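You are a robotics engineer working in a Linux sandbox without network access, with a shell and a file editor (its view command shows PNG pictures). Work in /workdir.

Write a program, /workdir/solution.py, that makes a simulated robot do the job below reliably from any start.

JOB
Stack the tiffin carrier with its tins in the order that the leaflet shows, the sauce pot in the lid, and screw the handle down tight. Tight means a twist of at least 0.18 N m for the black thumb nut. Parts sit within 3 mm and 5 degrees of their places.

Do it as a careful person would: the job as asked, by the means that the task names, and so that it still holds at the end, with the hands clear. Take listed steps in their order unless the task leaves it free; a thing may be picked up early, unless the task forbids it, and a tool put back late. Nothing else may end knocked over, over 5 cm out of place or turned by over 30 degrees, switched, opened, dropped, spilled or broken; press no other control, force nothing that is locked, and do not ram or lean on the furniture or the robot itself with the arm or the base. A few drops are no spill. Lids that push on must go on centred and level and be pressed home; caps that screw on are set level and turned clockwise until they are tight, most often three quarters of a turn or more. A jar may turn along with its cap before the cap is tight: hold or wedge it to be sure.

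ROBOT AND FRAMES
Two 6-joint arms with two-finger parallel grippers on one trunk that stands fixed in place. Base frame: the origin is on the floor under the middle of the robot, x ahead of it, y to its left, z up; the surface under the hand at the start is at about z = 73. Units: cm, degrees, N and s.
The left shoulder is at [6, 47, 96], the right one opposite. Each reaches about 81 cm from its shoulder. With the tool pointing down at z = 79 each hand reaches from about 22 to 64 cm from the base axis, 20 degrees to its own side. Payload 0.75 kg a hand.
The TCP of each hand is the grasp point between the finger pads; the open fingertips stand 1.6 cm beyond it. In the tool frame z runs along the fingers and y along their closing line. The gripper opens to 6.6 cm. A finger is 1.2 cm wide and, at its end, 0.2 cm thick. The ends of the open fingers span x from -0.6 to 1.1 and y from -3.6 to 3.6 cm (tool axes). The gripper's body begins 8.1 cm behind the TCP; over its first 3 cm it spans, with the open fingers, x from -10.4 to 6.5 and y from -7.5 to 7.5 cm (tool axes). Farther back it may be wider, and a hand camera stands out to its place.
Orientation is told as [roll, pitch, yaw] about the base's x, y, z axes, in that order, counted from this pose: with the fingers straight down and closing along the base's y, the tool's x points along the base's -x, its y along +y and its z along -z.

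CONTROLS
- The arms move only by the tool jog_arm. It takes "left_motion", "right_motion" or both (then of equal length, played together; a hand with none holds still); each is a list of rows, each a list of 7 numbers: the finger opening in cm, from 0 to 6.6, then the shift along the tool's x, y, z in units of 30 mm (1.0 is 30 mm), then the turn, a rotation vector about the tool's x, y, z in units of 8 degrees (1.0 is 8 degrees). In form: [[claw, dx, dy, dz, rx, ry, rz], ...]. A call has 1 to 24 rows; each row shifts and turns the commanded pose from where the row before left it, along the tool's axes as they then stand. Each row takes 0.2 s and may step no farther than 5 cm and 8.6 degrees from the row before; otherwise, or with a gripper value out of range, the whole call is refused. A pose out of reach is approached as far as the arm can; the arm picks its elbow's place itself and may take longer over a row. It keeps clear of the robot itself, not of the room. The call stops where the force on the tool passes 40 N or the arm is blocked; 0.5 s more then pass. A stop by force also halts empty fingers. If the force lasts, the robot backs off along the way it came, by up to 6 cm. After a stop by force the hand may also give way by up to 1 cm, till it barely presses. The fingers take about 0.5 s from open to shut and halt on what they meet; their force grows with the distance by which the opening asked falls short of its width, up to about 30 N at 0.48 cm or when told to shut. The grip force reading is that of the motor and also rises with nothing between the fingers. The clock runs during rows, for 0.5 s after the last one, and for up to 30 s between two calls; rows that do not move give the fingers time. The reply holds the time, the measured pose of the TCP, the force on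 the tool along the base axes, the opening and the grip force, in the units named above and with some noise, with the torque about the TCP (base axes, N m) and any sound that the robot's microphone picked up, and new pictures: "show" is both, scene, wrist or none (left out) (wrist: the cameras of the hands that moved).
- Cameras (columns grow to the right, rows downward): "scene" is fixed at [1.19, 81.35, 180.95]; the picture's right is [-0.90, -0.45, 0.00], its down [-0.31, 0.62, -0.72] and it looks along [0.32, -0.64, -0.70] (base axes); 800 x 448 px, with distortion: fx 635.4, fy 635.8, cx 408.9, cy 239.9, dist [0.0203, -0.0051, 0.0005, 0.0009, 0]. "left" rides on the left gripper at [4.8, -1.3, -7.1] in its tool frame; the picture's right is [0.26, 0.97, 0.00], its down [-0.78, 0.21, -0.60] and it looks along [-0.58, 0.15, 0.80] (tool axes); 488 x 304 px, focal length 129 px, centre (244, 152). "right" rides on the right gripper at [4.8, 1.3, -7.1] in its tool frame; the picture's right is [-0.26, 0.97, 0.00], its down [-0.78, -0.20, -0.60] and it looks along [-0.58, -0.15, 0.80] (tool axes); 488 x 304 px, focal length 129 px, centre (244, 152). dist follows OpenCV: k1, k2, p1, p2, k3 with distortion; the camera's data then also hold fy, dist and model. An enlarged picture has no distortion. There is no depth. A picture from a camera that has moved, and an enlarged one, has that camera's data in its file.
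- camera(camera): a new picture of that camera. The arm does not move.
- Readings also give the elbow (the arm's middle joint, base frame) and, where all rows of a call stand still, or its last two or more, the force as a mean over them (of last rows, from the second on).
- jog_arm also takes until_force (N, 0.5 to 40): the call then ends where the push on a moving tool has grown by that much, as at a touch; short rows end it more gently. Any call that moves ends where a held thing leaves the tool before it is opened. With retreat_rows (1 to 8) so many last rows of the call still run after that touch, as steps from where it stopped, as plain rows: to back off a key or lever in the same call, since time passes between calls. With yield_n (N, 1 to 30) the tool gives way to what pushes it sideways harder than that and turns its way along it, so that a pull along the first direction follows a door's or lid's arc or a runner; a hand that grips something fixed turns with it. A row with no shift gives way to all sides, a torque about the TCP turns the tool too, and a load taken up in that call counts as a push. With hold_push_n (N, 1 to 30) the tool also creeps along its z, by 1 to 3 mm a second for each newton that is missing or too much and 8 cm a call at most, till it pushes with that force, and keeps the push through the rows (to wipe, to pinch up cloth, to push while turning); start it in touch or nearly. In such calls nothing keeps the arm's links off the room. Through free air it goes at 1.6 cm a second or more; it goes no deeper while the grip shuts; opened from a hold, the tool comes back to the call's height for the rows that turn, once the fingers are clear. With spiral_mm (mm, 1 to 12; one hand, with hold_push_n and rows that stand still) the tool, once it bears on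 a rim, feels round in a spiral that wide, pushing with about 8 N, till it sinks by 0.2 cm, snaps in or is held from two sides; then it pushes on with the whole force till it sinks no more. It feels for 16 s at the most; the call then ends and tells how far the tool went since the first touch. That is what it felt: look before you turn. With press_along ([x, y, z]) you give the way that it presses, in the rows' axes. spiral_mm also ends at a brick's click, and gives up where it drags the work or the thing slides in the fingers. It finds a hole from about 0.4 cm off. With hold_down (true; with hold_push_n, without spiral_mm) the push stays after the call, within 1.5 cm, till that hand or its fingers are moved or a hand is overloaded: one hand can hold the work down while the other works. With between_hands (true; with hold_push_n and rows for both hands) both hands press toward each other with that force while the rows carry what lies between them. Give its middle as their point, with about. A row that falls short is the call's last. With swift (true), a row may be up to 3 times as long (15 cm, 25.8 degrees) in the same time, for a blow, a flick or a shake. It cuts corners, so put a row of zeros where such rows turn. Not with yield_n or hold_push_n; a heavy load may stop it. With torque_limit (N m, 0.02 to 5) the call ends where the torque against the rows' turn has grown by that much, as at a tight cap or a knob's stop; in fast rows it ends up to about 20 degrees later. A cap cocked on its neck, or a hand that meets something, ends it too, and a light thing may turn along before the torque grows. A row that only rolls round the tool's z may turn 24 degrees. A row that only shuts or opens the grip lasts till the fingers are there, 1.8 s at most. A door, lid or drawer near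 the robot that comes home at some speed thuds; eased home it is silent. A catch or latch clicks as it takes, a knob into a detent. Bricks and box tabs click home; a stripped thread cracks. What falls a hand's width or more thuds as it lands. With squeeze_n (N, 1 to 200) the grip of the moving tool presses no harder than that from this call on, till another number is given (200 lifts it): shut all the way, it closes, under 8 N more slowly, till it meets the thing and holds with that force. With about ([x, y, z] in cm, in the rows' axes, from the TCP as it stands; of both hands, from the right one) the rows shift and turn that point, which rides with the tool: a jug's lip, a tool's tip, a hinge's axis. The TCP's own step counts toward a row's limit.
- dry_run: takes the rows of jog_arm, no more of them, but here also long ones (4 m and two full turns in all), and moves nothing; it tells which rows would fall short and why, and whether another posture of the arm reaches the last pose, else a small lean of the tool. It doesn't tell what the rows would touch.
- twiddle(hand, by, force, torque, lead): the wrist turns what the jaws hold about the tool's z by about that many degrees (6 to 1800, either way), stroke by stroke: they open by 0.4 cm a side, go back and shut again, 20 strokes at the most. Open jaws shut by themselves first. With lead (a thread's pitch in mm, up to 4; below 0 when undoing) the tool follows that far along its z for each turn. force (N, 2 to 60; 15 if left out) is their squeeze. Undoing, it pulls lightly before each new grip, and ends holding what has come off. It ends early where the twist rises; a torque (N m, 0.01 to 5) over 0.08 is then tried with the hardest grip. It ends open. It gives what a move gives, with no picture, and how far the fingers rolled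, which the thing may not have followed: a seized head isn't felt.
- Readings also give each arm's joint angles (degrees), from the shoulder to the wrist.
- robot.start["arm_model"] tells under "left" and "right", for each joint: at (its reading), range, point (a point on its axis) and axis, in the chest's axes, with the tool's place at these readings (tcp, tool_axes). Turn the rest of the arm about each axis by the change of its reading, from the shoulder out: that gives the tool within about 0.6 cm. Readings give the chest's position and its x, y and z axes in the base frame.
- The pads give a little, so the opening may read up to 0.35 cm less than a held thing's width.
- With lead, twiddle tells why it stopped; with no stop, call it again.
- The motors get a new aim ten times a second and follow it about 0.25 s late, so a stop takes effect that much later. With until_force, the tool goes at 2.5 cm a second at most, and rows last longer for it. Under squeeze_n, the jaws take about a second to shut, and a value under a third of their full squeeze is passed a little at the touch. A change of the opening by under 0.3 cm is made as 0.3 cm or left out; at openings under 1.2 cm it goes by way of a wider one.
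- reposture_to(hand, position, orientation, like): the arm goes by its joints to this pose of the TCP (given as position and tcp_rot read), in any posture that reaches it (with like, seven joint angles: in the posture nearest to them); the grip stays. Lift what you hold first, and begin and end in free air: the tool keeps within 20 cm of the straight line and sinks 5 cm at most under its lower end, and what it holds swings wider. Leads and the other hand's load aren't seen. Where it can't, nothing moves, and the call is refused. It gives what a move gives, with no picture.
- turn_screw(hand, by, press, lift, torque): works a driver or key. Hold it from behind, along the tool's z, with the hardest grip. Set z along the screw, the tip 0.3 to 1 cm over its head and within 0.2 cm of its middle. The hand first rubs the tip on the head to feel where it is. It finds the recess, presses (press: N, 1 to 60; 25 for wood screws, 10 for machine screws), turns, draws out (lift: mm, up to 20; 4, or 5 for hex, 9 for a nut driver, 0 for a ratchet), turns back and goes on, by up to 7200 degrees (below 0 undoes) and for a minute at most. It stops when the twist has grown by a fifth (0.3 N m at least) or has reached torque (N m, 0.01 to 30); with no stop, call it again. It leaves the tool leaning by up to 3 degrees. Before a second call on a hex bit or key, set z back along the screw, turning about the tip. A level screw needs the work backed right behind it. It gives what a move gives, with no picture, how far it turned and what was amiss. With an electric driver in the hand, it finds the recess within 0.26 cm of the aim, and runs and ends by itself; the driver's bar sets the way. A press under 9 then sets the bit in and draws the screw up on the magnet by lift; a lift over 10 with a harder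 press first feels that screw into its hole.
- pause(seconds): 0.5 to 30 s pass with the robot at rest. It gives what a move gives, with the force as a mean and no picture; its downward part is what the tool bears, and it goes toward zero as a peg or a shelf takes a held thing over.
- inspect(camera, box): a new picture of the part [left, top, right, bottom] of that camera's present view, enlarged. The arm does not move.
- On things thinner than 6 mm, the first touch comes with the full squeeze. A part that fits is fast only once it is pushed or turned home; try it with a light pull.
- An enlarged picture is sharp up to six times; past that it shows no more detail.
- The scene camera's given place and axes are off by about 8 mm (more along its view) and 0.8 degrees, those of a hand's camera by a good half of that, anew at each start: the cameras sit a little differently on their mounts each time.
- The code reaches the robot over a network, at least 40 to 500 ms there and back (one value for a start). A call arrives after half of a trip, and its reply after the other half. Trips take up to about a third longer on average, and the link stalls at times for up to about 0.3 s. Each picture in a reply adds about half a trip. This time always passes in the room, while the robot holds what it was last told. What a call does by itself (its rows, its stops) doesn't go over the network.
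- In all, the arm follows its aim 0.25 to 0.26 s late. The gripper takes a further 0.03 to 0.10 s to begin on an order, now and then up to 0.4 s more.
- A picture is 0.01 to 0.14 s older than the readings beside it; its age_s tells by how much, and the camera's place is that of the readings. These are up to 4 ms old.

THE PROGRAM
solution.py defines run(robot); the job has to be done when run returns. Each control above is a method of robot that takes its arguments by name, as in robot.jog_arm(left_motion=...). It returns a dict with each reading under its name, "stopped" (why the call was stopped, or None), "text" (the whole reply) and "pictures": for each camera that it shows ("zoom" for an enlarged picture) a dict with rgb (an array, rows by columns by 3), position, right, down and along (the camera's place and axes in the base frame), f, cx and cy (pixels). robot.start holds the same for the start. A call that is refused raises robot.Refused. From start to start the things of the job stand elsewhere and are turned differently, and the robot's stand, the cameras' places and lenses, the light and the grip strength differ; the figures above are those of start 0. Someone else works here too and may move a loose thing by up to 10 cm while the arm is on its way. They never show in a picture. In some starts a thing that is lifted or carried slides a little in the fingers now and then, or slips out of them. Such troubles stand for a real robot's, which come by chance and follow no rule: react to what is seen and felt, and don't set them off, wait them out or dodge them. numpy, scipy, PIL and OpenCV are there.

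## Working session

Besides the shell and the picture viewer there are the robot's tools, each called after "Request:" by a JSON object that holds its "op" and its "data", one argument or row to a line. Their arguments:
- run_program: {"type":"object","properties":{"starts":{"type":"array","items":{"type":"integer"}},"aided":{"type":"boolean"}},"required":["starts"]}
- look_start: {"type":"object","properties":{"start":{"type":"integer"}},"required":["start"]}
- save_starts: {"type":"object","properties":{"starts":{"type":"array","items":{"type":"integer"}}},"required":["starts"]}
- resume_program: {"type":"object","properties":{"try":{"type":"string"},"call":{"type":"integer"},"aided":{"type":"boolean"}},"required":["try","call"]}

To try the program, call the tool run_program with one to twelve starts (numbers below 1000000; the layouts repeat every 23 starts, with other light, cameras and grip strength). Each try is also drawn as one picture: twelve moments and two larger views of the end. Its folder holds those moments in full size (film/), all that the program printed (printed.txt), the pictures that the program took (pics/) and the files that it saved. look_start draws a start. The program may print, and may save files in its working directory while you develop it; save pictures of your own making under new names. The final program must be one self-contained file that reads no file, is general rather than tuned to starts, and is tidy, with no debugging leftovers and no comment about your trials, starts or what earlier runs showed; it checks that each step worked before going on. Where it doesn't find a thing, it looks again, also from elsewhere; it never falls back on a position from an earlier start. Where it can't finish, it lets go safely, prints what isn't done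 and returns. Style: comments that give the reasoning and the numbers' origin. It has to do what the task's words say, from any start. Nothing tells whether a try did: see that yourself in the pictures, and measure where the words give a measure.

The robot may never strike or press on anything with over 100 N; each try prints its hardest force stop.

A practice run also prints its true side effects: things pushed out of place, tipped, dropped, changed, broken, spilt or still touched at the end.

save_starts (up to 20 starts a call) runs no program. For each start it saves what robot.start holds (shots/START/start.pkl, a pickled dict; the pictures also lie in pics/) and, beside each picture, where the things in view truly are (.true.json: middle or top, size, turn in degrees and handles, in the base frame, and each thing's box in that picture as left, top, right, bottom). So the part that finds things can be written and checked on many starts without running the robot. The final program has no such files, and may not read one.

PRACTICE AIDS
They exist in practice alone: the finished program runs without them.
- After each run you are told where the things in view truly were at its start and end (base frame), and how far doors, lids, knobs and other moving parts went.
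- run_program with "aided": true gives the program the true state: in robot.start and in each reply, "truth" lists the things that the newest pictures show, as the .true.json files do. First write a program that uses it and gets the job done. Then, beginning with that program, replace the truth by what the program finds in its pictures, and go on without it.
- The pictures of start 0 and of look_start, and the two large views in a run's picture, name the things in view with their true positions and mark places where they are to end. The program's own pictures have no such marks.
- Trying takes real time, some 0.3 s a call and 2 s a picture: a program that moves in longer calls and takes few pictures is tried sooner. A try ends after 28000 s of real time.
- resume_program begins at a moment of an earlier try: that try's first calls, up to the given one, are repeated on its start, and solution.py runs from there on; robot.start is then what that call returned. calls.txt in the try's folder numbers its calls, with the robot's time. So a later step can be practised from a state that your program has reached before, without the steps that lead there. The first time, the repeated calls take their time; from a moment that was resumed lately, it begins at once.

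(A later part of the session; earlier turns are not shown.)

```bash
cd /workdir && ls && wc -l src/*.py dev/*.py && cat runs/025_start5/printed.txt | head -150
```

```text
dev
pics
runs
shots
solution.py
src
start0
   102 src/1_geometry.py
    95 src/2_kinematics.py
   182 src/3_shapes.py
   117 src/4_pictures.py
   147 src/5_world.py
   139 src/6_finding.py
   154 src/7_arm.py
   108 src/8_room.py
   188 src/9a_scout.py
   117 src/9b_plans.py
    82 src/9c_worker.py
   221 src/9d_fitter.py
    16 dev/bl.py
    14 dev/cal.py
    65 dev/dims.py
     8 dev/e1.py
    48 dev/e2.py
    11 dev/e3.py
    27 dev/e4.py
    24 dev/e5.py
    21 dev/e6.py
    34 dev/em.py
    28 dev/fing.py
    18 dev/fr.py
    50 dev/harness.py
    35 dev/j.py
   125 dev/kin.py
     7 dev/lay.py
    10 dev/m.py
    16 dev/mont.py
    45 dev/off.py
    23 dev/ortho.py
     7 dev/r1.py
    25 dev/sim.py
    13 dev/t1.py
    14 dev/t2.py
     5 dev/t3.py
    30 dev/t4.py
    17 dev/t5.py
     8 dev/t6.py
    13 dev/t7.py
     8 dev/t8.py
   180 dev/vis.py
  2597 total
[36] found green tin 1.44 [ 38.1  -26.96  73.8 ] h89.7 t0.0 [0.93 0.94 0.8  0.8  0.93 0.8 ]
[36] found red tin 1.43 [53.8  13.9  73.77] h89.7 t0.2 [0.94 0.95 0.76 0.92 0.94 0.88 0.88 0.92]
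[36] found white tin 1.52 [ 53.58 -27.09  73.79] h89.8 t0.0 [0.83 0.9  0.85 0.77 0.84 0.84 0.97 0.88 0.83]
[36] found yellow tin 1.5 [33.18 17.74 73.79] h97.5 t0.0 [0.84 0.88 0.78 0.85 0.97 0.86]
[36] found lid 1.6 [52.17 35.77 73.76] h22.5 t0.0 [0.84 0.92 0.87 0.85 0.93 0.92 0.83 0.76 0.89]
[36] found frame 1.3 [47.7  -6.49 73.83] h89.7 t0.2 [0.91 0.91 0.92 0.83 0.9  1.   0.94 0.94 0.89 0.75 0.97]
[36] found pot 1.55 [38.18 33.94 73.83] h-3.0 t0.0 [0.96 0.82 0.93 0.93 0.92]
[36] found handle 1.28 [ 51.36 -49.05  73.88] h159.7 t0.7 [0.93 0.75 0.97 0.88 0.92 0.97]
[36] found nut 1 1.64 [ 32.85 -45.25  73.8 ] h-0.1 t0.0 [0.78 0.94 0.85]
[36] found nut 2 1.61 [ 37.8  -46.14  73.8 ] h-0.0 t0.0 [0.94 0.93 1.  ]
SAVED 36 surveyed
[36] work place [ 44.16 -12.99  73.8 ] h121.7 t0.0 0.0
[38] confirm frame 0.9 moved 0.1 [47.71 -6.5  73.83] h89.7 t0.1
[40] confirm frame 0.97 moved 0.04 [47.71 -6.51 73.83] h89.6 t0.1
[44] at frame [ 0.03 -0.01  0.12  0.07 -0.31  0.09] [-3. -2.  1.]
[45] shut 0.54 0.6 [ 0.01 -0.01  0.13  0.07 -0.31  0.09]
[48] track frame 0.95 1 [-0.02 -0.01 -0.05  2.22 -0.14 -0.  ]
[50] track frame 0.96 1 [-0.   -0.03  0.02  0.33  0.01 -0.06]
[53] put frame [-0.11 -0.01 -0.14  0.26 -0.15 -0.16] [-1.2 -0.8 -0.2]
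[57] confirm frame 0.94 moved 0.03 [ 44.17 -13.08  73.8 ] h121.8 t0.1
SAVED 57 set up
[59] confirm green tin 0.79 moved 0.17 [ 38.13 -26.95  73.79] h89.7 t0.1
[62] confirm green tin 0.81 moved 0.23 [ 38.12 -26.93  73.8 ] h89.7 t0.1
[64] at green tin [ 0.06  0.04  0.07 -0.06 -0.42  0.  ] [0.9 0.  2.2]
[65] shut 0.29 0.26 [ 0.06  0.02  0.13 -0.06 -0.32 -0.4 ]
[67] track green tin 0.92 1 [-0.08  0.11 -0.09 -0.79 -0.03  1.64]
SAVED 67 fetched green tin
[71] confirm frame 0.87 moved 0.08 [ 44.17 -13.07  73.81] h121.9 t0.1
[74] track green tin 0.93 1 [-0.02 -0.06 -0.01 -0.66  0.11  0.44]
[74] whole [0.87 0.92 0.9  0.93] [ 44.13 -13.04  73.8 ] h121.8 t0.0 [ 0.18 -1.83 14.09  0.19 -0.43 13.12]
[77] track green tin 0.95 1 [-0.03 -0.    0.    0.    0.29  0.28]
[77] whole [0.86 0.97 0.96 0.94] [ 44.1  -13.05  73.8 ] h121.8 t0.0 [-0.63 -0.83  7.7  -0.62 -1.03  8.54]
[80] zooms [0.89 0.95 0.83 0.76 0.96] [ 44.14 -12.98  73.8 ] h121.9 t0.0 [-0.48 -0.64  7.25 -0.48 -0.91  7.77]
[82] trimmed 0.02 [-0.15 -0.13  7.44 -0.15 -0.13  7.52]
[83] plunged [-0.71  0.41 -1.42 -0.71  0.37 -0.65]
[86] track green tin 0.93 1 [-0.04  0.01 -0.05  0.09  0.21  0.29]
[86] whole [0.81 0.87 0.95 0.94] [ 44.12 -13.06  73.81] h122.0 t0.3 [ -0.51   1.44 -13.62  -0.51   2.41 -12.34]
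[89] zooms [0.9  0.73 0.84 0.85 0.75 0.95] [ 44.11 -13.03  73.82] h122.1 t0.3 [ -0.5    1.39 -14.13  -0.5    1.9  -13.13]
[98] track green tin 0.91 22 [-0.06  0.   -0.1  -0.66  0.15  0.71]
[98] whole [0.79 0.66 0.96 0.88] [ 44.12 -13.05  73.79] h122.3 t1.0 [   0.65   -0.66 -146.72    0.67    1.27 -145.76]
[100] seated [ 0.52 -0.74  0.42  0.53 -0.43  2.04] [-5.6 -5.   6.8]
[104] whole [0.81 0.9  0.88 0.9 ] [ 44.07 -13.09  73.8 ] h122.1 t0.0 [   0.16   -0.77 -153.48    0.17   -1.97 -154.73]
[107] zooms [0.78 0.71 0.81 0.76 0.9  0.87] [ 44.09 -13.01  73.8 ] h121.9 t0.0 [  -0.03   -0.15 -154.55   -0.02   -1.57 -154.12]
[107] released [-0.03 -0.15 -0.35 -0.02 -1.57  0.08] 0.47
SAVED 107 lowered green tin
[107] relocate red tin left [31.72 -4.41 73.8 ] h15.0 t0.0 0.0
[109] confirm red tin 0.95 moved 0.04 [53.79 13.99 73.8 ] h89.8 t0.2
[112] confirm red tin 0.95 moved 0.08 [53.79 13.99 73.8 ] h89.8 t0.2
[115] at red tin [ 0.05 -0.11  0.04 -0.2  -0.44  0.27] [-0.7  0.7  2.3]
[116] shut 0.26 0.26 [-0.03 -0.03  0.07 -0.04 -0.18  0.27]
[119] track red tin 0.92 1 [-0.19  0.03  0.    0.91 -0.01 -1.85]
[123] track red tin 0.87 22 [-0.01  0.01 -0.04  0.43 -0.13 -0.09]
[126] put red tin [ 0.04 -0.07 -0.09  0.02 -0.09  0.07] [-2.8  4.9  2.2]
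[130] confirm red tin 0.93 moved 0.2 [31.81 -4.27 73.8 ] h14.4 t0.1
[135] confirm red tin 0.96 moved 0.05 [31.82 -4.28 73.8 ] h14.4 t0.1
[137] confirm red tin 0.94 moved 0.03 [31.83 -4.28 73.81] h14.3 t0.1
[140] at red tin [ 0.06 -0.05  0.1  -0.17 -0.2   0.12] [ 4.6  8.9 -2.4]
[141] shut 0.29 0.26 [ 0.03 -0.04  0.07 -0.17 -0.2  -0.18]
[144] track red tin 0.93 9 [-0.08  0.03 -0.02 -1.   -0.01  2.44]
SAVED 144 fetched red tin
[149] confirm frame 0.84 moved 0.62 [ 44.13 -13.03  73.79] h122.7 t0.1
[152] track red tin 0.93 1 [ 0.02 -0.   -0.04 -0.34 -0.34 -0.12]
[152] whole [0.87 0.85 0.94 0.94] [ 44.14 -13.15  73.79] h123.2 t0.0 [ 1.1  -3.32 17.39  1.11 -2.14 16.9 ]
[155] track red tin 0.93 7 [-0.02  0.03  0.03  0.24  0.32  0.01]
[155] whole [0.83 0.89 0.91 0.94] [ 44.12 -13.13  73.79] h122.9 t0.0 [-1.36  0.87  7.1  -1.35 -0.57  6.41]
[158] zooms [0.89 0.85 0.81 0.76 0.92] [ 44.12 -12.98  73.8 ] h122.6 t0.0 [-1.57  2.29  5.81 -1.53 -0.99  5.15]
[160] trimmed 0.03 [0.13 0.28 6.8  0.16 0.29 3.92]
[161] plunged [-0.05  0.63 -3.54 -0.03  0.63 -5.98]
[164] track red tin 0.93 9 [ 0.04  0.   -0.1  -0.43 -0.58 -0.05]
[164] whole [0.81 0.77 0.96 0.88] [ 44.12 -13.19  73.74] h122.7 t0.5 [  0.06   0.7   -8.28   0.09   1.63 -11.31]
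[167] zooms [0.92 0.85 0.79 0.87 0.67 0.89] [ 44.13 -13.09  73.78] h122.6 t0.3 [  0.23   1.21  -9.71   0.25   1.36 -12.39]
[174] track red tin 0.96 1 [-0.01 -0.   -0.03 -0.02  0.98  0.43]
[174] whole [0.82 0.82 0.9  0.91] [ 44.04 -13.09  73.85] h122.4 t0.8 [  -0.78    0.53 -112.33   -0.76    1.41 -109.96]
[175] seated [-0.27 -0.7  -0.72 -0.27 -0.37 -0.16] [-5.6 -4.3  1. ]
[179] whole [0.84 0.84 0.91 0.91] [ 44.18 -13.1   73.8 ] h122.5 t0.1 [   0.2    -1.55 -117.66    0.21   -0.21 -118.16]
[182] zooms [0.85 0.95 0.86 0.83 0.92 0.83] [ 44.14 -13.03  73.8 ] h122.5 t0.0 [   0.12   -1.24 -118.24    0.13   -0.48 -118.71]
[182] released [ 0.12 -1.24 -0.04  0.13 -0.48 -0.51] 0.22
SAVED 182 lowered red tin
[185] confirm white tin 0.98 moved 0.09 [ 53.58 -27.04  73.8 ] h89.8 t0.1
[187] confirm white tin 0.99 moved 0.08 [ 53.58 -27.04  73.8 ] h89.7 t0.1
[189] at white tin [-0.05  0.03  0.03 -0.04  0.25  0.24] [-2.5 -0.6  2.2]
[190] shut 0.29 0.26 [ 0.02  0.12  0.19  0.37 -0.04  0.14]
[193] track white tin 0.99 1 [-0.07  0.    0.01 -0.29  0.27  0.72]
SAVED 193 fetched white tin
[196] confirm frame 0.85 moved 0.38 [ 44.15 -12.97  73.79] h122.8 t0.0
[199] track white tin 0.99 1 [-0.    0.01 -0.05 -0.4  -0.12 -0.03]
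[199] whole [0.83 0.82 0.88 0.98] [ 44.21 -13.07  73.8 ] h122.9 t0.0 [-0.56 -0.02 15.6  -0.56  0.99 16.68]
[202] track white tin 0.98 1 [-0.01  0.   -0.    0.01  0.14  0.07]
[202] whole [0.8  0.85 0.85 0.98] [ 44.19 -13.1   73.79] h122.9 t0.0 [ 0.55 -0.26  6.97  0.55 -0.49  6.69]
[205] zooms [0.33 0.84 0.79 0.73 0.95] [ 44.24 -13.07  73.8 ] h122.8 t0.0 [ 0.37 -0.61  6.28  0.38 -2.18  5.41]
[210] trimmed 0.04 [-0.3  -0.27  6.51 -0.3  -0.33  6.86]
[211] plunged [ 0.06 -0.2  -3.44  0.06 -0.06 -3.96]
[214] track white tin 0.97 2 [-0.03  0.02  0.02  1.4   4.1   0.35]
[214] whole [0.86 0.82 0.96 0.96] [ 44.15 -13.08  73.78] h122.9 t0.7 [ -0.38  -0.39  -1.15   0.04   0.99 -12.12]
[217] zooms [0.94 0.84 0.83 0.85 0.96] [ 44.18 -13.02  73.83] h122.9 t0.5 [ -0.54  -0.19  -1.97  -0.08   0.89 -13.57]
[221] track white tin 0.98 1 [-0.01  0.03 -0.04 -1.35  0.44  0.15]
[221] whole [0.83 0.77 0.91 0.98] [ 44.24 -13.08  73.8 ] h122.8 t0.0 [ 0.91  1.71 17.67  0.91  2.22 16.37]
[224] track white tin 0.96 1 [-0.01  0.01  0.    0.1   0.08  0.08]
[224] whole [0.81 0.79 0.83 0.97] [ 44.24 -13.1   73.79] h122.8 t0.0 [-0.07 -0.03  6.62 -0.07  0.37  6.65]
[227] zooms [0.34 0.8  0.76 0.75 0.97] [ 44.23 -13.07  73.8 ] h122.8 t0.1 [-0.07 -0.25  6.28 -0.07 -1.    6.38]
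[235] trimmed 0.02 [-0.13  0.08  6.24 -0.13 -0.03  6.96]
[236] plunged [-0.12 -1.62 -5.09 -0.12 -1.86 -4.82]
[239] track white tin 0.97 1 [-0.01  0.    0.03  0.18  0.21  0.09]
[239] whole [0.81 0.82 0.89 0.95] [ 44.19 -13.08  73.78] h122.7 t0.3 [  0.36  -1.89 -11.39   0.36  -1.1  -11.47]
[242] zooms [0.75 0.5  0.8  0.72 0.73 0.93] [ 44.13 -13.07  73.76] h122.8 t0.7 [ -0.15  -2.5  -11.28  -0.15  -2.09 -12.11]
[247] track white tin 0.98 1 [ 0.    0.04 -0.01  0.34  0.04 -0.02]
[247] whole [0.78 0.88 0.96 0.98] [ 44.15 -13.11  73.82] h122.4 t0.5 [ -0.    -0.8  -76.56  -0.    -0.8  -76.58]
[248] seated [-0.01 -0.08 -0.38 -0.01 -0.2  -0.27] [-7.3 -6.5 -0.4]
[252] whole [0.76 0.85 0.96 0.91] [ 44.23 -13.05  73.8 ] h122.8 t0.0 [ -0.21  -0.84 -81.62  -0.2    0.7  -82.12]
[255] zooms [0.83 0.77 0.85 0.95 0.99 0.89] [ 44.19 -13.05  73.8 ] h122.7 t0.0 [ -0.11  -0.34 -81.45  -0.11   0.56 -82.15]
[255] released [-0.11 -0.34  0.75 -0.11  0.56  0.05] 0.58
SAVED 255 lowered white tin
[255] relocate yellow tin left [33.8   5.56 73.8 ] h150.0 t0.0 0.0
[258] confirm yellow tin 0.86 moved 0.11 [33.24 17.8  73.79] h97.3 t0.1
[260] confirm yellow tin 0.94 moved 0.13 [33.24 17.8  73.79] h97.2 t0.2
[263] at yellow tin [-0.08 -0.06 -0.01  0.04  0.17 -0.06] [-1.2  0.7  1.9]
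[264] shut 0.22 0.26 [-0.06 -0.09  0.02  0.04  0.18  0.14]
[266] track yellow tin 0.93 10 [ 0.05  0.06 -0.04  0.36 -0.98 -1.83]
[270] track yellow tin 0.94 1 [ 0.    0.    0.05 -0.35  0.17  0.03]
[274] put yellow tin [ 0.04 -0.02 -0.04 -0.14 -0.13  0.1 ] [-3.   1.   1.1]
[278] confirm yellow tin 0.9 moved 0.3 [33.9   5.62 73.81] h149.7 t0.0
[283] confirm yellow tin 0.96 moved 0.03 [33.9   5.61 73.8 ] h149.7 t0.1
[286] confirm yellow tin 0.9 moved 0.12 [33.9   5.62 73.8 ] h149.6 t0.1
[289] at yellow tin [ 0.   -0.08 -0.09 -0.31 -0.06 -0.19] [0.2 2.1 1.5]
[290] shut 0.29 0.26 [-0.01 -0.08 -0.05 -0.35 -0.15 -0.09]
[293] track yellow tin 0.96 1 [ 0.03 -0.06  0.05 -0.06  0.1   0.26]
SAVED 293 fetched yellow tin
[298] confirm frame 0.8 moved 0.31 [ 44.14 -13.03  73.79] h122.6 t0.1
[301] track yellow tin 0.97 1 [-0.02 -0.   -0.04 -0.41  0.05  0.14]
[301] whole [0.83 0.84 0.93 0.98] [ 44.29 -13.11  73.8 ] h122.6 t0.1 [ 0.96  0.98 15.78  0.96  1.49 16.08]
[304] track yellow tin 0.94 1 [ 0.01  0.01  0.02  0.21  0.02 -0.08]
[304] whole [0.82 0.88 0.94 0.93] [ 44.23 -13.11  73.79] h122.8 t0.0 [ 0.88 -0.18  6.94  0.88  0.08  7.05]
[307] zooms [0.93 0.85 0.79 0.78 0.95] [ 44.22 -13.03  73.8 ] h123.0 t0.0 [ 0.96 -0.75  6.14  0.96 -0.    6.04]
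[319] trimmed 0.05 [0.4  0.19 6.01 0.4  0.3  5.79]
[320] plunged [ 0.63  0.29 -2.98  0.63  0.35 -2.85]
[323] track yellow tin 0.93 1 [ 0.02  0.02  0.08  0.8   0.29 -0.27]
[323] whole [0.83 0.81 0.96 0.93] [ 44.14 -13.12  73.77] h123.0 t0.4 [  0.36   1.58 -14.67   0.36   1.34 -13.52]
[326] zooms [0.61 0.47 0.8  0.83 0.77 0.92] [ 44.2  -13.05  73.78] h122.7 t0.1 [  0.13   1.51 -15.19   0.13   1.04 -14.26]
[329] track yellow tin 0.92 7 [0.   0.02 0.03 0.58 0.54 0.09]
[329] whole [0.79 0.86 0.96 0.93] [ 44.2  -13.11  73.78] h122.1 t0.2 [ -0.12   0.37 -41.09  -0.12  -0.09 -40.35]
[330] seated [-0.56  1.05  0.48 -0.55  0.16  0.25] [-1.3 -0.2  0.3]
[334] whole [0.77 0.82 0.92 0.89] [ 44.26 -13.09  73.8 ] h122.6 t0.1 [ -0.19   1.2  -46.14  -0.19   0.82 -45.7 ]
[337] zooms [0.86 0.68 0.76 0.86 0.84 0.92] [ 44.18 -13.06  73.8 ] h122.8 t0.0 [ -0.48   0.83 -46.82  -0.48   0.54 -46.1 ]
[337] released [-0.48  0.83 -0.62 -0.48  0.54  0.1 ] 0.71
SAVED 337 lowered yellow tin
[337] relocate lid left [31.76  1.58 73.8 ] h-30.0 t0.0 0.0
[340] confirm lid 0.92 moved 0.03 [52.22 35.81 73.76] h22.4 t0.0
[342] confirm lid 0.91 moved 0.02 [52.23 35.81 73.76] h22.4 t0.0
[346] at lid [-0.06 -0.02 -0.13 -0.06  0.44 -0.22] [ 1.6 -0.5  2.5]
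[347] shut 5.15 5.2 [-0.04 -0.05 -0.08 -0.06  0.44  0.08]
```

```bash
cd /workdir && cat src/1_geometry.py src/2_kinematics.py src/3_shapes.py
```

```text
"""Stacks the tiffin carrier as the leaflet shows and screws its handle down."""
import collections
import copy
import functools
import itertools

import cv2
import numpy as np
from scipy import fft
from scipy.optimize import linear_sum_assignment
from scipy.spatial.transform import Rotation


class Trouble(Exception):
    """A step did not work; the text says which."""


# ---------------------------------------------------------------------------
# Geometry. Poses are 4 x 4 matrices; units are cm and degrees throughout.
# ---------------------------------------------------------------------------

RAD = np.pi / 180
UP = np.array([0., 0., 1.])


def shift(x=0., y=0., z=0.):
    pose = np.eye(4)
    pose[:3, 3] = x, y, z
    return pose


def _turn(degrees, i, j):
    pose = np.eye(4)
    pose[i, i] = pose[j, j] = np.cos(degrees * RAD)
    pose[j, i] = np.sin(degrees * RAD)
    pose[i, j] = -pose[j, i]
    return pose


def turn_x(degrees):
    return _turn(degrees, 1, 2)


def turn_y(degrees):
    return _turn(degrees, 2, 0)


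def turn_z(degrees):
    return _turn(degrees, 0, 1)


def inv(pose):
    out = np.eye(4)
    out[:3, :3] = pose[:3, :3].T
    out[:3, 3] = -out[:3, :3] @ pose[:3, 3]
    return out


def carry(pose, points):
    return np.asarray(points, float) @ pose[:3, :3].T + pose[:3, 3]


def from_vector(v):
    """The pose of six numbers: a shift and a rotation vector."""
    pose = shift(*v[:3])
    pose[:3, :3] = cv2.Rodrigues(np.asarray(v[3:], float) * RAD)[0]
    return pose


def to_vector(pose):
    return np.r_[pose[:3, 3], Rotation.from_matrix(pose[:3, :3]).as_rotvec() / RAD]


def twists(pose, points, axes):
    """How `pose` moves, in its own axes, per degree about each axis through each point."""
    linear = np.cross(axes, pose[:3, 3] - points) * RAD
    return np.c_[linear @ pose[:3, :3], axes @ pose[:3, :3]].T


def frame_twists(pose, frame):
    """How `pose` moves, in its own axes, per shift and turn in the axes of `frame`."""
    slides = np.r_[pose[:3, :3].T @ frame[:3, :3], np.zeros((3, 3))]
    return np.c_[slides, twists(pose, frame[:3, 3], frame[:3, :3].T)]


def heading(pose):
    return np.arctan2(pose[1, 0], pose[0, 0]) / RAD


def tilt(pose):
    return np.arccos(np.clip(pose[2, 2], -1, 1)) / RAD


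def upright(pose):
    return shift(*pose[:3, 3]) @ turn_z(heading(pose))


def apart(a, b):
    """The distance between two poses as seen from above."""
    return np.linalg.norm(a[:2, 3] - b[:2, 3])


# ---------------------------------------------------------------------------
# The arms' kinematics
# ---------------------------------------------------------------------------

DOWN = np.diag([-1., 1., -1., 1.])      # the tool's axes at roll = pitch = yaw = 0
FLANGE = turn_y(-90) @ DOWN
# Link lengths from the robot's arm_model: the elbow lies 30 above and 6 ahead
# of the shoulder, the wrist 30 beyond the elbow, the TCP 20 beyond the wrist.
UPPER, CRANK, FOREARM, HAND = 30., 6., 30., 20.
# The joints' ranges less a margin. The elbow and the wrist also stay 14
# degrees from straight, where a small step of the tool is a large one of a joint.
JOINT_LOW = np.array([-120., -95., 25., -165., 14., -168.])
JOINT_HIGH = np.array([120., 66., 170., 165., 120., 168.])


class Linkage:
    """An arm as its readings tell it, and the errors that put it elsewhere."""

    # Expected errors: six joint zeros (mostly in the wrist), the shoulder's place,
    # and the camera's place and aim on its mount, as the robot's data give them.
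    SPREAD = np.array([.6, .6, .6, 2., 1.5, 2.3] + [.4] * 3 + [.4] * 3 + [.5] * 3)

    def __init__(self, shoulder, mount):
        self.shoulder = np.asarray(shoulder, float)
        self.mount = mount
        self.errors, self._cache = np.zeros(15), {}

    def chain(self, q):
        """The tool's pose at joint angles q, with a point on each joint's axis and that axis."""
        waist = shift(*self.shoulder) @ turn_z(q[0]) @ turn_y(q[1])
        elbow = waist @ shift(CRANK, 0, UPPER) @ turn_y(q[2] - 90)
        wrist = elbow @ shift(FOREARM) @ turn_x(q[3]) @ turn_y(q[4])
        tool = wrist @ turn_x(q[5]) @ shift(HAND) @ FLANGE
        points = np.array([f[:3, 3] for f in (waist, waist, elbow, wrist, wrist, wrist)])
        axes = np.array([UP, waist[:3, 1], elbow[:3, 1], elbow[:3, 0], wrist[:3, 1], wrist[:3, 0]])
        return tool, points, axes

    def forward(self, q):
        return self.chain(q)[0]

    def joints(self, tool):
        """Joint angles for a tool pose, elbow up; beyond reach, those of the straight arm."""
        flange = tool[:3, :3] @ FLANGE[:3, :3].T
        wrist = tool[:3, 3] - HAND * flange[:, 0] - self.shoulder
        upper, crank = np.hypot(UPPER, CRANK), np.arctan2(CRANK, UPPER)
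        span = np.clip(np.linalg.norm(wrist), 2., upper + FOREARM - 1e-6)
        rise = np.arctan2(wrist[2], np.hypot(wrist[0], wrist[1]))
        rise += np.arccos((upper ** 2 + span ** 2 - FOREARM ** 2) / (2 * upper * span))
        bend = np.arccos((span ** 2 - upper ** 2 - FOREARM ** 2) / (2 * upper * FOREARM))
        q = np.array([np.arctan2(wrist[1], wrist[0]), np.pi / 2 - rise - crank, bend + crank]) / RAD
        m = (turn_z(q[0]) @ turn_y(q[1] + q[2] - 90))[:3, :3].T @ flange
        return np.r_[q, np.arctan2(m[1, 0], -m[2, 0]) / RAD, np.arccos(np.clip(m[0, 0], -1, 1)) / RAD,
                     np.arctan2(m[0, 1], m[0, 2]) / RAD]

    def slack(self, tool):
        """Degrees between a tool pose and the nearest joint limit; below 0 it is out of reach."""
        q = self.joints(tool)
        return min((q - JOINT_LOW).min(), (JOINT_HIGH - q).min())

    def _real(self, read):
        key = read.tobytes() + self.errors.tobytes()
        if key not in self._cache:
            q = self.joints(read)
            tool, points, axes = self.chain(q + self.errors[:6])
            if len(self._cache) > 500:
                self._cache.clear()
            self._cache[key] = shift(*self.errors[6:9]) @ tool @ inv(self.forward(q)) @ read, points, axes
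        return self._cache[key]

    def true(self, read):
        """Where the tool really is when it reads so."""
        return self._real(read)[0]

    def as_read(self, true):
        """What the tool reads when it really is there."""
        read = true
        for _ in range(3):
            read = read @ inv(self.true(read)) @ true
        return read

    def ease(self, true):
        """The slack with which the tool gets to a real pose."""
        too_far = np.linalg.norm(carry(true, [0, 0, -HAND]) - self.shoulder) > 63
        return -99. if too_far or self.slack(true) < -20 else self.slack(self.as_read(true))

    def lens(self):
        """The camera's real pose in the tool's frame."""
        return self.mount @ from_vector(self.errors[9:])

    def error_twists(self, pose, read):
        """How something at `pose` that rides on the tool moves with the first nine errors."""
        _, points, axes = self._real(read)
        return np.c_[twists(pose, points, axes), frame_twists(pose, np.eye(4))[:, :3]]


# ---------------------------------------------------------------------------
# The parts' shapes. Sizes were measured in close-up pictures. Each part's
# origin is the middle of its underside, and x runs through its ears.
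# ---------------------------------------------------------------------------

def _between(start, step, low, high):
    """Where the lines start + t * step enter and leave the span from low to high."""
    step = np.where(np.abs(step) < 1e-9, 1e-9, step)
    a, b = (low - start) / step, (high - start) / step
    return np.minimum(a, b), np.maximum(a, b)


def _within(start, step, radius):
    """Where the lines start + t * step enter and leave a cylinder round the z axis."""
    a = (step[:, :2] ** 2).sum(1) + 1e-12
    b = (start[:, :2] * step[:, :2]).sum(1)
    square = b * b - a * ((start[:, :2] ** 2).sum(1) - radius ** 2)
    root = np.sqrt(np.maximum(square, 0))
    return np.where(square > 0, (-b - root) / a, 9.), np.where(square > 0, (-b + root) / a, -9.)


class Cylinder:
    """Upright, perhaps bored. `edges` names what counts: top, far side of the top, bottom, sides, hole."""

    def __init__(self, radius, low, high, x=0., bore=0., edges="tbsh"):
        self.radius, self.low, self.high, self.bore, self.edges = radius, low, high, bore, edges
        self.foot = np.array([x, 0., 0.])

    def lines(self, eye, step):
        """Points on the edges, about `step` apart, and the edges' directions there."""
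        x, y, _ = eye - self.foot
        for key, radius, z in (("t", self.radius, self.high), ("f", self.radius, self.high),
                               ("b", self.radius, self.low), ("h", self.bore, self.high)):
            if key in self.edges and radius:
                a = np.linspace(0, 2 * np.pi, int(6 + 2 * np.pi * radius / step), endpoint=False)
                a = a[x * np.cos(a) + y * np.sin(a) < radius] if key == "f" else a
                yield (self.foot + np.c_[radius * np.cos(a), radius * np.sin(a), np.full_like(a, z)],
                       np.c_[-np.sin(a), np.cos(a), 0 * a])
        if "s" in self.edges and np.hypot(x, y) > self.radius:
            z = np.linspace(self.low, self.high, int(4 + (self.high - self.low) / step))[1:-1]
            for side in (1, -1):
                a = np.arctan2(y, x) + side * np.arccos(self.radius / np.hypot(x, y))
                yield (self.foot + self.radius * np.array([np.cos(a), np.sin(a), 0]) + np.outer(z, UP),
                       np.tile(UP, (len(z), 1)))

    def hides(self, points, eye, grow):
        start, step = points - self.foot, eye - points
        enter, leave = _between(start[:, 2], step[:, 2], self.low - grow, self.high + grow)
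        a, b = _within(start, step, self.radius + grow)
        enter, leave = np.maximum(np.maximum(enter, a), 0), np.minimum(np.minimum(leave, b), 1)
        a, b = _within(start, step, self.bore - grow) if self.bore > max(grow, 0) else (9., -9.)
        return (enter < leave) & ((enter < a) | (leave > b))

    def distance(self, points):
        r = np.linalg.norm(points[:, :2] - self.foot[:2], axis=1)
        side = np.maximum(r - self.radius, self.bore - r if self.bore else -9.)
        end = np.maximum(self.low - points[:, 2], points[:, 2] - self.high)
        return np.hypot(np.maximum(side, 0), np.maximum(end, 0))

    def moved(self, x, z):
        return Cylinder(self.radius, self.low + z, self.high + z, self.foot[0] + x, self.bore, self.edges)

    def skin(self):
        """Points on the side and the top, a centimetre apart at the most."""
        rings = [(self.radius, z) for z in np.linspace(self.low, self.high, int(2 + self.high - self.low))]
        rings += [(radius, self.high) for radius in np.arange(self.radius - 1, self.bore, -1)]
        return self.foot + [[radius * np.cos(a), radius * np.sin(a), z] for radius, z in rings
                            for a in np.linspace(0, 2 * np.pi, int(2 + 7 * radius), endpoint=False)]


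class Block:
    """A box given by its spans in the frame `pose`. `edges` names the axes whose edges show."""

    def __init__(self, x, y, z, pose=np.eye(4), edges="xyz"):
        spans = np.array([x, y, z], float)
        self.pose = pose @ shift(*spans.mean(1))
        self.half, self.edges = np.abs(spans[:, 1] - spans[:, 0]) / 2, edges

    def lines(self, eye, step):
        for axis, a, b in itertools.product(range(3), (1, -1), (1, -1)):
            if "xyz"[axis] in self.edges:
                t = np.linspace(-1, 1, int(4 + 2 * self.half[axis] / step))[1:-1]
                points = np.roll(np.c_[t, np.full_like(t, a), np.full_like(t, b)], axis, 1) * self.half
                yield carry(self.pose, points), np.tile(self.pose[:3, axis], (len(t), 1))

    def hides(self, points, eye, grow):
        start = carry(inv(self.pose), points)
        enter, leave = _between(start, carry(inv(self.pose), eye) - start, -self.half - grow, self.half + grow)
        return np.maximum(enter.max(1), 0) < np.minimum(leave.min(1), 1)

    def distance(self, points):
        return np.linalg.norm(np.maximum(np.abs(carry(inv(self.pose), points)) - self.half, 0), axis=1)

    def moved(self, x, z):
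        return Block(*np.c_[-self.half, self.half], shift(x, 0, z) @ self.pose, self.edges)

    def skin(self, step=1.):
        grid = itertools.product(*(np.linspace(-h, h, int(2 + 2 * h / step)) for h in self.half))
        return carry(self.pose, list(grid))


def outline(solids, eye, step, within=None):
    """The edge points of a shape that show from `eye`, with their directions."""
    found = [(p, d, np.full(len(p), i)) for i, solid in enumerate(solids) for p, d in solid.lines(eye, step)]
    points, directions, owner = (np.concatenate(column) for column in zip(*found))
    if within:
        keep = within(points)
        points, directions, owner = points[keep], directions[keep], owner[keep]
    keep = np.ones(len(points), bool)
    for i, solid in enumerate(solids):
        # Shrunk by 0.1 mm, a solid doesn't hide its own edges; where two solids meet there is no edge.
        keep &= ~solid.hides(points, eye, -.012) & ((owner == i) | (solid.distance(points) > .02))
    return points[keep], directions[keep]


BOARD_TOP = 73.8        # the table at 73, and 0.8 of board
TABLE_TOP = 73.
ROD_X, ROD_TOP = 7.4, 18.5
RODS = np.array([[ROD_X, 0, 0], [-ROD_X, 0, 0]])
TIN_RADIUS, TIN_HEIGHT = 5.49, 3.6


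def ears(low, high, root, edges="x"):
    return [solid for s in (1, -1) for solid in (
        Cylinder(1.095, low, high, x=s * ROD_X, bore=.368),
        Block((s * root, s * 6.8), (-.695, .695), (low, high), edges=edges))]


def handle_leg(s):
    foot = shift(s * 4.62, 0, .2) @ turn_y(-s * 23.6)
    return Block((-.2, .2), (-.69, .69), (0, 4.37), pose=foot, edges="z")


SHAPES = {
    "board": [Block((-44, 44), (-17, 17), (0, .8), edges="xy")],
    "frame": [Cylinder(.3, .7, ROD_TOP, x=x, edges="ts") for x in RODS[:, 0]]
             + [Cylinder(5.6, .4, .8, edges="t"), Block((-8.5, 8.5), (-1.1, 1.1), (.4, .8), edges="xy")],
    "tin": [Cylinder(TIN_RADIUS, .2, TIN_HEIGHT, bore=5.2, edges="fbs"), Cylinder(5.25, 0, 2., edges="")]
           + ears(2.28, 3.3, 5.4),
    "lid": [Cylinder(5.59, .12, .42), Cylinder(2.6, .3, 1.6, bore=2.27, edges="tsh")] + ears(.13, .9, 5.42, "xy"),
    "pot": [Cylinder(2.2, 0, 2.6, edges="bs"), Cylinder(2.23, 2.09, 2.6, edges="tb"), Cylinder(2.13, 1, 2.7, edges="t")],
    "handle": [Block((-3.1, 3.1), (-.82, .82), (3.85, 5.)), handle_leg(1), handle_leg(-1)] + ears(0, .41, 4.65),
    "nut": [Cylinder(1.3, .6, 2., bore=.32), Cylinder(.78, 0, .7, edges="bs")],
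}

# A finger, as two convex pieces in the tool's frame with y counted from its pad:
# the tip's size is in the robot's data, the rest was measured in the hand's pictures.
FINGER = [np.array([[x, y, z] for x, thick, z in piece for y in (0, thick)]) for piece in (
    [(1.1, .25, 1.6), (-.6, .25, 1.6), (1.9, 1.7, -3.5), (-3., 1.7, -6.)],
    [(1.8, 2., -3.), (2.9, 2.2, -3.8), (3.3, 2.2, -5.), (3.1, 2.2, -8.1), (-3., 2.2, -8.1), (-3., 2.2, -6.)])]


def fingers(gap):
    return [(piece + [0, gap / 2, 0]) * [1, side, 1] for piece in FINGER for side in (1, -1)]


@functools.lru_cache(None)
def hand_blocks(gap, side):
    """The hand as blocks in the tool's frame: the fingers in slices, their rail, motor and both cameras."""
    blocks = [Block((-2.8, 2.8), (-7.5, 7.5), (-11.2, -8.1)), Block((-3.2, 3.2), (-3.6, 3.6), (-23, -11)),
              Block((-10.4, -2), (-2.4, 2.4), (-13.5, -8.4)), Block((3, 6.5), (side * -.4, side * 3), (-10, -6.5))]
    for x, thick, z in (((-.8, 1.2), .45, (1.6, .9)), ((-1.3, 1.5), .85, (.9, -.5)),
                        ((-2.1, 1.9), 1.55, (-.5, -3)), ((-3, 3.3), 2.2, (-3, -8.1))):
        blocks += [Block(x, (s * gap / 2, s * (gap / 2 + thick)), z) for s in (1, -1)]
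    return tuple(blocks)


@functools.lru_cache(None)
def skin(solids):
    return np.vstack([solid.skin() for solid in solids])


@functools.lru_cache(None)
def corners(blocks):
    return np.vstack([block.skin(99) for block in blocks])


@functools.lru_cache(None)
def bounds(solids):
    return Block(*np.c_[skin(solids).min(0) - .1, skin(solids).max(0) + .1])
```

```bash
cd /workdir && tail -n +151 runs/025_start5/printed.txt
```

```text
[349] track lid 0.83 22 [-0.03 -0.05  0.03 -0.34  0.05  0.31]
[353] track lid 0.92 2 [-0.01  0.01  0.01  0.28  0.14  0.45]
[355] put lid [-0.09 -0.05  0.05 -0.15  0.1  -0.3 ] [-3.8  6.1  2.4]
[359] confirm lid 0.87 moved 0.17 [31.98  1.54 73.8 ] h-29.5 t0.1
[364] confirm lid 0.84 moved 0.02 [31.99  1.53 73.79] h-29.5 t0.1
[366] confirm lid 0.85 moved 0.02 [31.98  1.53 73.78] h-29.5 t0.1
[368] at lid [ 0.   -0.06 -0.02  0.18  0.04 -0.03] [-2.9 -5.3  1.7]
[369] shut 5.15 5.2 [-0.03 -0.11 -0.02 -0.    0.13 -0.13]
[371] track lid 0.92 1 [-0.05  0.01  0.07  0.33 -0.19  0.04]
SAVED 371 fetched lid
[375] confirm frame 0.79 moved 0.21 [ 44.15 -13.07  73.8 ] h122.6 t0.0
[378] track lid 0.94 1 [ 0.01  0.01  0.01  0.13 -0.23  0.25]
[378] whole [0.83 0.82 0.81 0.95] [ 44.12 -13.16  73.79] h122.2 t0.0 [ 0.21  0.35 16.29  0.21 -0.91 15.66]
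[382] track lid 0.93 1 [ 0.   -0.   -0.   -0.01  0.04 -0.  ]
[382] whole [0.79 0.74 0.81 0.94] [ 44.15 -13.11  73.8 ] h122.5 t0.1 [-0.07 -1.91  4.41 -0.04 -1.3   6.83]
[385] zooms [0.82 0.79 0.95 0.75 0.75 0.8 ] [ 44.15 -13.07  73.79] h122.8 t0.1 [-0.28 -1.75  5.23 -0.26 -0.5   7.51]
[397] trimmed 0.11 [0.92 0.36 7.49 0.93 0.66 8.88]
[398] plunged [ 1.03 -0.93 -4.27  1.03 -0.34 -3.27]
[401] track lid 0.94 1 [ 0.01  0.   -0.01  0.07 -0.07  0.01]
[401] whole [0.73 0.81 0.8  0.94] [ 44.25 -13.12  73.78] h122.6 t0.3 [  0.23  -0.68 -12.69   0.23   0.38 -12.43]
[404] zooms [0.77 0.72 0.87 0.79 0.74 0.73] [ 44.21 -13.14  73.76] h122.6 t0.1 [  0.09  -0.37 -12.4    0.09   0.18 -12.28]
[407] seated [-0.27  0.61 -0.81 -0.27  0.13 -0.36] [ 1.9  1.9 12.5]
[411] whole [0.76 0.93 0.76 0.87] [ 44.25 -13.11  73.8 ] h122.5 t0.0 [ -0.29  -0.55 -32.1   -0.28   0.26 -32.68]
[415] zooms [0.63 0.75 0.87 0.7  0.66 0.69 0.8  0.79] [ 44.18 -13.1   73.8 ] h122.8 t0.1 [ -0.24  -0.06 -31.12  -0.23   0.39 -32.32]
[415] released [-0.24 -0.06  0.58 -0.23  0.39 -0.62] 0.75
SAVED 415 lowered lid
[415] relocate pot left [32.05  1.29 73.8 ] h-45.0 t0.0 0.0
[418] confirm pot 0.8 moved 0.34 [38.1  34.38 73.66] h-3.3 t10.3
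[421] confirm failed pot 0.57
[421] found pot 1.45 [38.19 34.02 73.8 ] h4.4 t0.1 [0.91]
[421] relocate pot left [32.04  1.29 73.8 ] h-45.0 t0.0 0.0
[423] confirm pot 0.81 moved 0.27 [38.22 33.97 73.81] h4.7 t0.1
[425] confirm pot 0.74 moved 0.29 [38.22 33.97 73.81] h4.8 t0.2
[432] at pot [-0.14  0.06 -0.22  0.25  0.56  0.11] [ 5.1 -1.  -3.4]
[433] shut 4.06 4.4 [-0.04  0.09 -0.21  0.36  0.37  0.41]
[435] track pot 0.82 22 [ -0.15   0.04   0.65   3.75 -17.65   0.74]
[439] track pot 0.89 22 [ -0.09  -0.14  -0.03   2.87   2.16 -23.02]
[441] put pot [-0.02  0.12 -0.03  0.31  0.02 -0.11] [-1.   1.7  2. ]
[445] confirm pot 0.91 moved 0.68 [31.46  0.81 73.8 ] h-44.9 t0.0
[450] confirm failed pot 0.71
[450] found pot 1.55 [31.47  0.82 73.8 ] h8.7 t0.0 [0.79]
[452] confirm pot 0.77 moved 0.45 [32.05  0.79 73.46] h9.0 t11.0
[454] confirm pot 0.81 moved 0.44 [31.55  0.8  73.8 ] h8.3 t0.1
[457] at pot [-0.   -0.05 -0.03 -0.21  0.07 -0.22] [1.  2.6 1.2]
[458] shut 4.05 4.4 [-0.02 -0.03  0.07 -0.12  0.11 -0.12]
[460] track pot 0.81 22 [ -0.25  -0.08   0.72   2.49 -18.4    1.74]
SAVED 460 fetched pot
[465] confirm frame 0.77 moved 0.34 [ 44.11 -13.07  73.79] h122.5 t0.1
[469] track pot 0.9 22 [-0.02  0.01  0.09  0.65 -2.27  3.15]
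[469] whole [0.76 0.74 0.51 0.85] [ 44.18 -13.15  73.79] h122.6 t0.0 [ 0.38  0.98 13.96]
[473] track pot 0.9 22 [-0.    0.03  0.02  1.45 -0.67  0.46]
[473] whole [0.72 0.79 0.58 0.83] [ 44.18 -13.22  73.79] h122.6 t0.0 [ 0.65 -1.14  5.14]
[475] zooms [0.73 0.5  0.4 ] [ 44.18 -13.06  73.8 ] h122.6 t0.0 [-0.67 -5.18  8.83]
[487] trimmed 0.16 [-1.54 -0.37  8.64]
[488] plunged [-0.61 -0.61 -2.23]
[491] track pot 0.83 22 [ -0.05   0.05   0.48   7.81 -24.3    2.11]
[491] whole [0.76 0.73 0.5  0.8 ] [ 44.26 -13.15  73.76] h122.6 t0.1 [ 9.85 -1.73 -8.63]
[493] zooms [0.67 0.53 0.3  0.33] [ 44.31 -13.14  73.86] h122.5 t0.2 [  8.87  -2.11 -10.21]
[499] track pot 0.87 22 [ 0.07  0.04  0.01  1.23 -6.36  2.44]
[499] whole [0.79 0.88 0.83] [ 44.16 -13.15  73.79] h122.5 t0.0 [ 1.05 -1.1  18.66]
[503] track pot 0.91 22 [-0.1  -0.12  0.04 -4.44  5.18 -2.42]
[503] whole [0.79 0.78 0.43 0.82] [ 44.17 -13.14  73.8 ] h122.5 t0.0 [-3.87 -1.6   9.43]
[505] zooms [0.66 0.7  0.38] [ 44.14 -13.05  73.8 ] h122.3 t0.0 [-3.88 -1.86  8.93]
[508] trimmed 0.03 [-0.22  0.15  5.75]
[509] plunged [ 0.64 -0.7  -7.26]
[512] track pot 0.96 12 [ 0.17 -0.02 -0.2  -1.8  -6.64 -1.12]
[512] whole [0.75 0.87 0.63 0.88] [ 44.15 -13.03  73.75] h122.5 t0.2 [ 3.97  0.27 -4.01]
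[514] zooms [0.61 0.91 0.66] [ 44.2  -13.04  73.78] h122.4 t0.2 [ 3.58  0.43 -3.88]
[518] track pot 0.85 22 [-0.32 -0.08  0.59 -5.04  4.29 12.94]
[518] whole [0.79 0.78 0.52 0.84] [ 44.16 -13.11  73.79] h122.4 t0.0 [-3.67 -1.64 10.68]
[521] track pot 0.91 22 [-0.09 -0.03  0.1  -0.05  2.97 -0.04]
[521] whole [0.77 0.81 0.8 ] [ 44.12 -13.18  73.79] h122.8 t0.0 [ 0.47 -1.25  6.1 ]
[523] zooms [0.65 0.78 0.34] [ 44.15 -13.05  73.8 ] h122.5 t0.0 [ 1.61 -3.56  6.55]
[525] trimmed 0.03 [ 0.27 -0.06  7.74]
[526] plunged [ 1.19 -0.14 -3.21]
[529] track pot 0.88 22 [  0.05  -0.06  -0.1    0.95   1.06 -13.91]
[529] whole [0.75 0.87 0.67 0.84] [ 44.18 -12.96  73.77] h122.4 t0.3 [ 0.24  2.5  -4.84]
[531] zooms [0.63 0.75 0.45] [ 44.22 -13.05  73.76] h122.5 t0.1 [-0.14  2.75 -4.81]
[533] seated [-2.17  1.37  5.24] [-7.4 -5.6 11.2]
[537] whole [0.74 0.86 0.6  0.73] [ 44.19 -13.06  73.79] h122.5 t0.0 [ 1.38  1.71 -3.32]
[539] zooms [0.62 0.55 0.42] [ 44.22 -12.96  73.79] h122.4 t0.0 [ 2.18  1.12 -1.76]
[539] released [ 2.18  1.12 10.04] 10.19
SAVED 539 lowered pot
[542] confirm handle 0.87 moved 0.09 [ 51.42 -48.97  73.9 ] h159.2 t0.1
[544] confirm handle 0.89 moved 0.12 [ 51.41 -48.97  73.92] h159.2 t0.1
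[546] at handle [-0.03  0.03  0.03  0.04  0.11  0.12] [-2.5 -0.5  2.4]
[547] shut 1.7 1.64 [ 0.04  0.06  0.16  0.16 -0.14  0.12]
[549] track handle 0.87 22 [ 0.16 -0.03 -0.22 -0.28 -1.64  0.03]
SAVED 549 fetched handle
[552] confirm frame 0.75 moved 0.33 [ 44.15 -13.    73.79] h122.9 t0.0
[555] track handle 0.89 22 [-0.19 -0.14  0.6  -1.44  3.8   0.23]
[555] whole [0.74 0.81 0.77 0.89] [ 44.2  -12.95  73.79] h122.5 t0.0 [-0.15 -0.77 15.31  0.14 -0.94  6.01]
[558] track handle 0.87 22 [ 0.24  0.15  0.02  2.46 -2.61 -0.24]
[558] whole [0.71 0.74 0.81 0.87] [ 44.17 -12.97  73.79] h122.5 t0.0 [ 0.8   1.39  4.91  0.95  0.41 11.67]
[561] zooms [0.48 0.53 0.71 0.6  0.62 0.71] [ 44.22 -12.91  73.8 ] h122.4 t0.0 [ 0.59  1.    5.21  0.74 -0.96 11.66]
[571] trimmed 0.05 [-0.08 -0.52  6.26  0.1  -0.4  13.43]
[572] plunged [-0.02 -1.04 -5.37  0.14 -0.92  1.46]
[575] track handle 0.86 22 [ 0.06 -0.03 -0.3   0.51 -1.98  0.07]
[575] whole [0.71 0.75 0.67 0.84] [ 44.16 -13.07  73.77] h122.6 t0.4 [ -0.88  -0.21 -10.24  -0.52   0.14   0.07]
[578] zooms [0.44 0.5  0.72 0.51 0.61 0.71] [ 44.19 -12.92  73.78] h122.5 t0.3 [ -0.03  -0.04 -10.37   0.16  -0.33  -2.79]
[584] track handle 0.85 22 [ 0.15  0.05 -0.07  1.2  -1.8   0.19]
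[584] whole [0.74 0.84 0.73 0.84] [ 44.25 -13.15  73.79] h122.4 t0.1 [-2.18  1.32 16.11 -2.17  0.95 17.74]
[587] track handle 0.84 22 [ 0.   -0.02  0.05 -0.31  0.13 -0.07]
[587] whole [0.72 0.84 0.69 0.8 ] [ 44.2  -13.14  73.79] h122.9 t0.0 [0.58 0.12 7.3  0.59 0.82 8.85]
[590] zooms [0.47 0.52 0.78 0.6  0.5  0.61] [ 44.18 -13.04  73.8 ] h122.5 t0.1 [ 1.42 -0.36  4.89  1.44  0.73  7.36]
[594] trimmed 0.02 [-0.17 -0.08  5.88 -0.12 -0.14  9.48]
[595] plunged [ 0.3  -0.27 -4.57  0.33 -0.23 -1.57]
[598] track handle 0.86 22 [ 0.03 -0.01 -0.27 -1.3  -1.29 -0.49]
[598] whole [0.71 0.74 0.6  0.78] [ 44.08 -13.06  73.72] h122.7 t0.9 [ -1.77  -1.47  -9.48  -1.77  -0.71 -10.62]
[601] zooms [0.43 0.43 0.61 0.63 0.67 0.57] [ 44.08 -12.99  73.75] h122.8 t0.9 [ -0.59  -1.24 -10.06  -0.54  -2.02 -13.82]
[603] seated [2.21 2.62 6.89 2.21 2.95 6.94] [-0.4 -2.4 18.7]
[607] whole [0.77 0.81 0.74 0.91] [ 44.29 -13.13  73.8 ] h122.6 t0.0 [ -0.71  -0.69 -23.91  -0.71   0.43 -23.78]
[611] zooms [0.75 0.45 0.6  0.64 0.49 0.76 0.78 0.7 ] [ 44.3  -13.06  73.8 ] h122.6 t0.0 [ -0.33  -0.57 -22.86  -0.32   0.82 -24.15]
[611] released [-0.33 -0.57  1.14 -0.32  0.82 -0.15] 0.49
SAVED 611 lowered handle
real 782.9067227840424
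```

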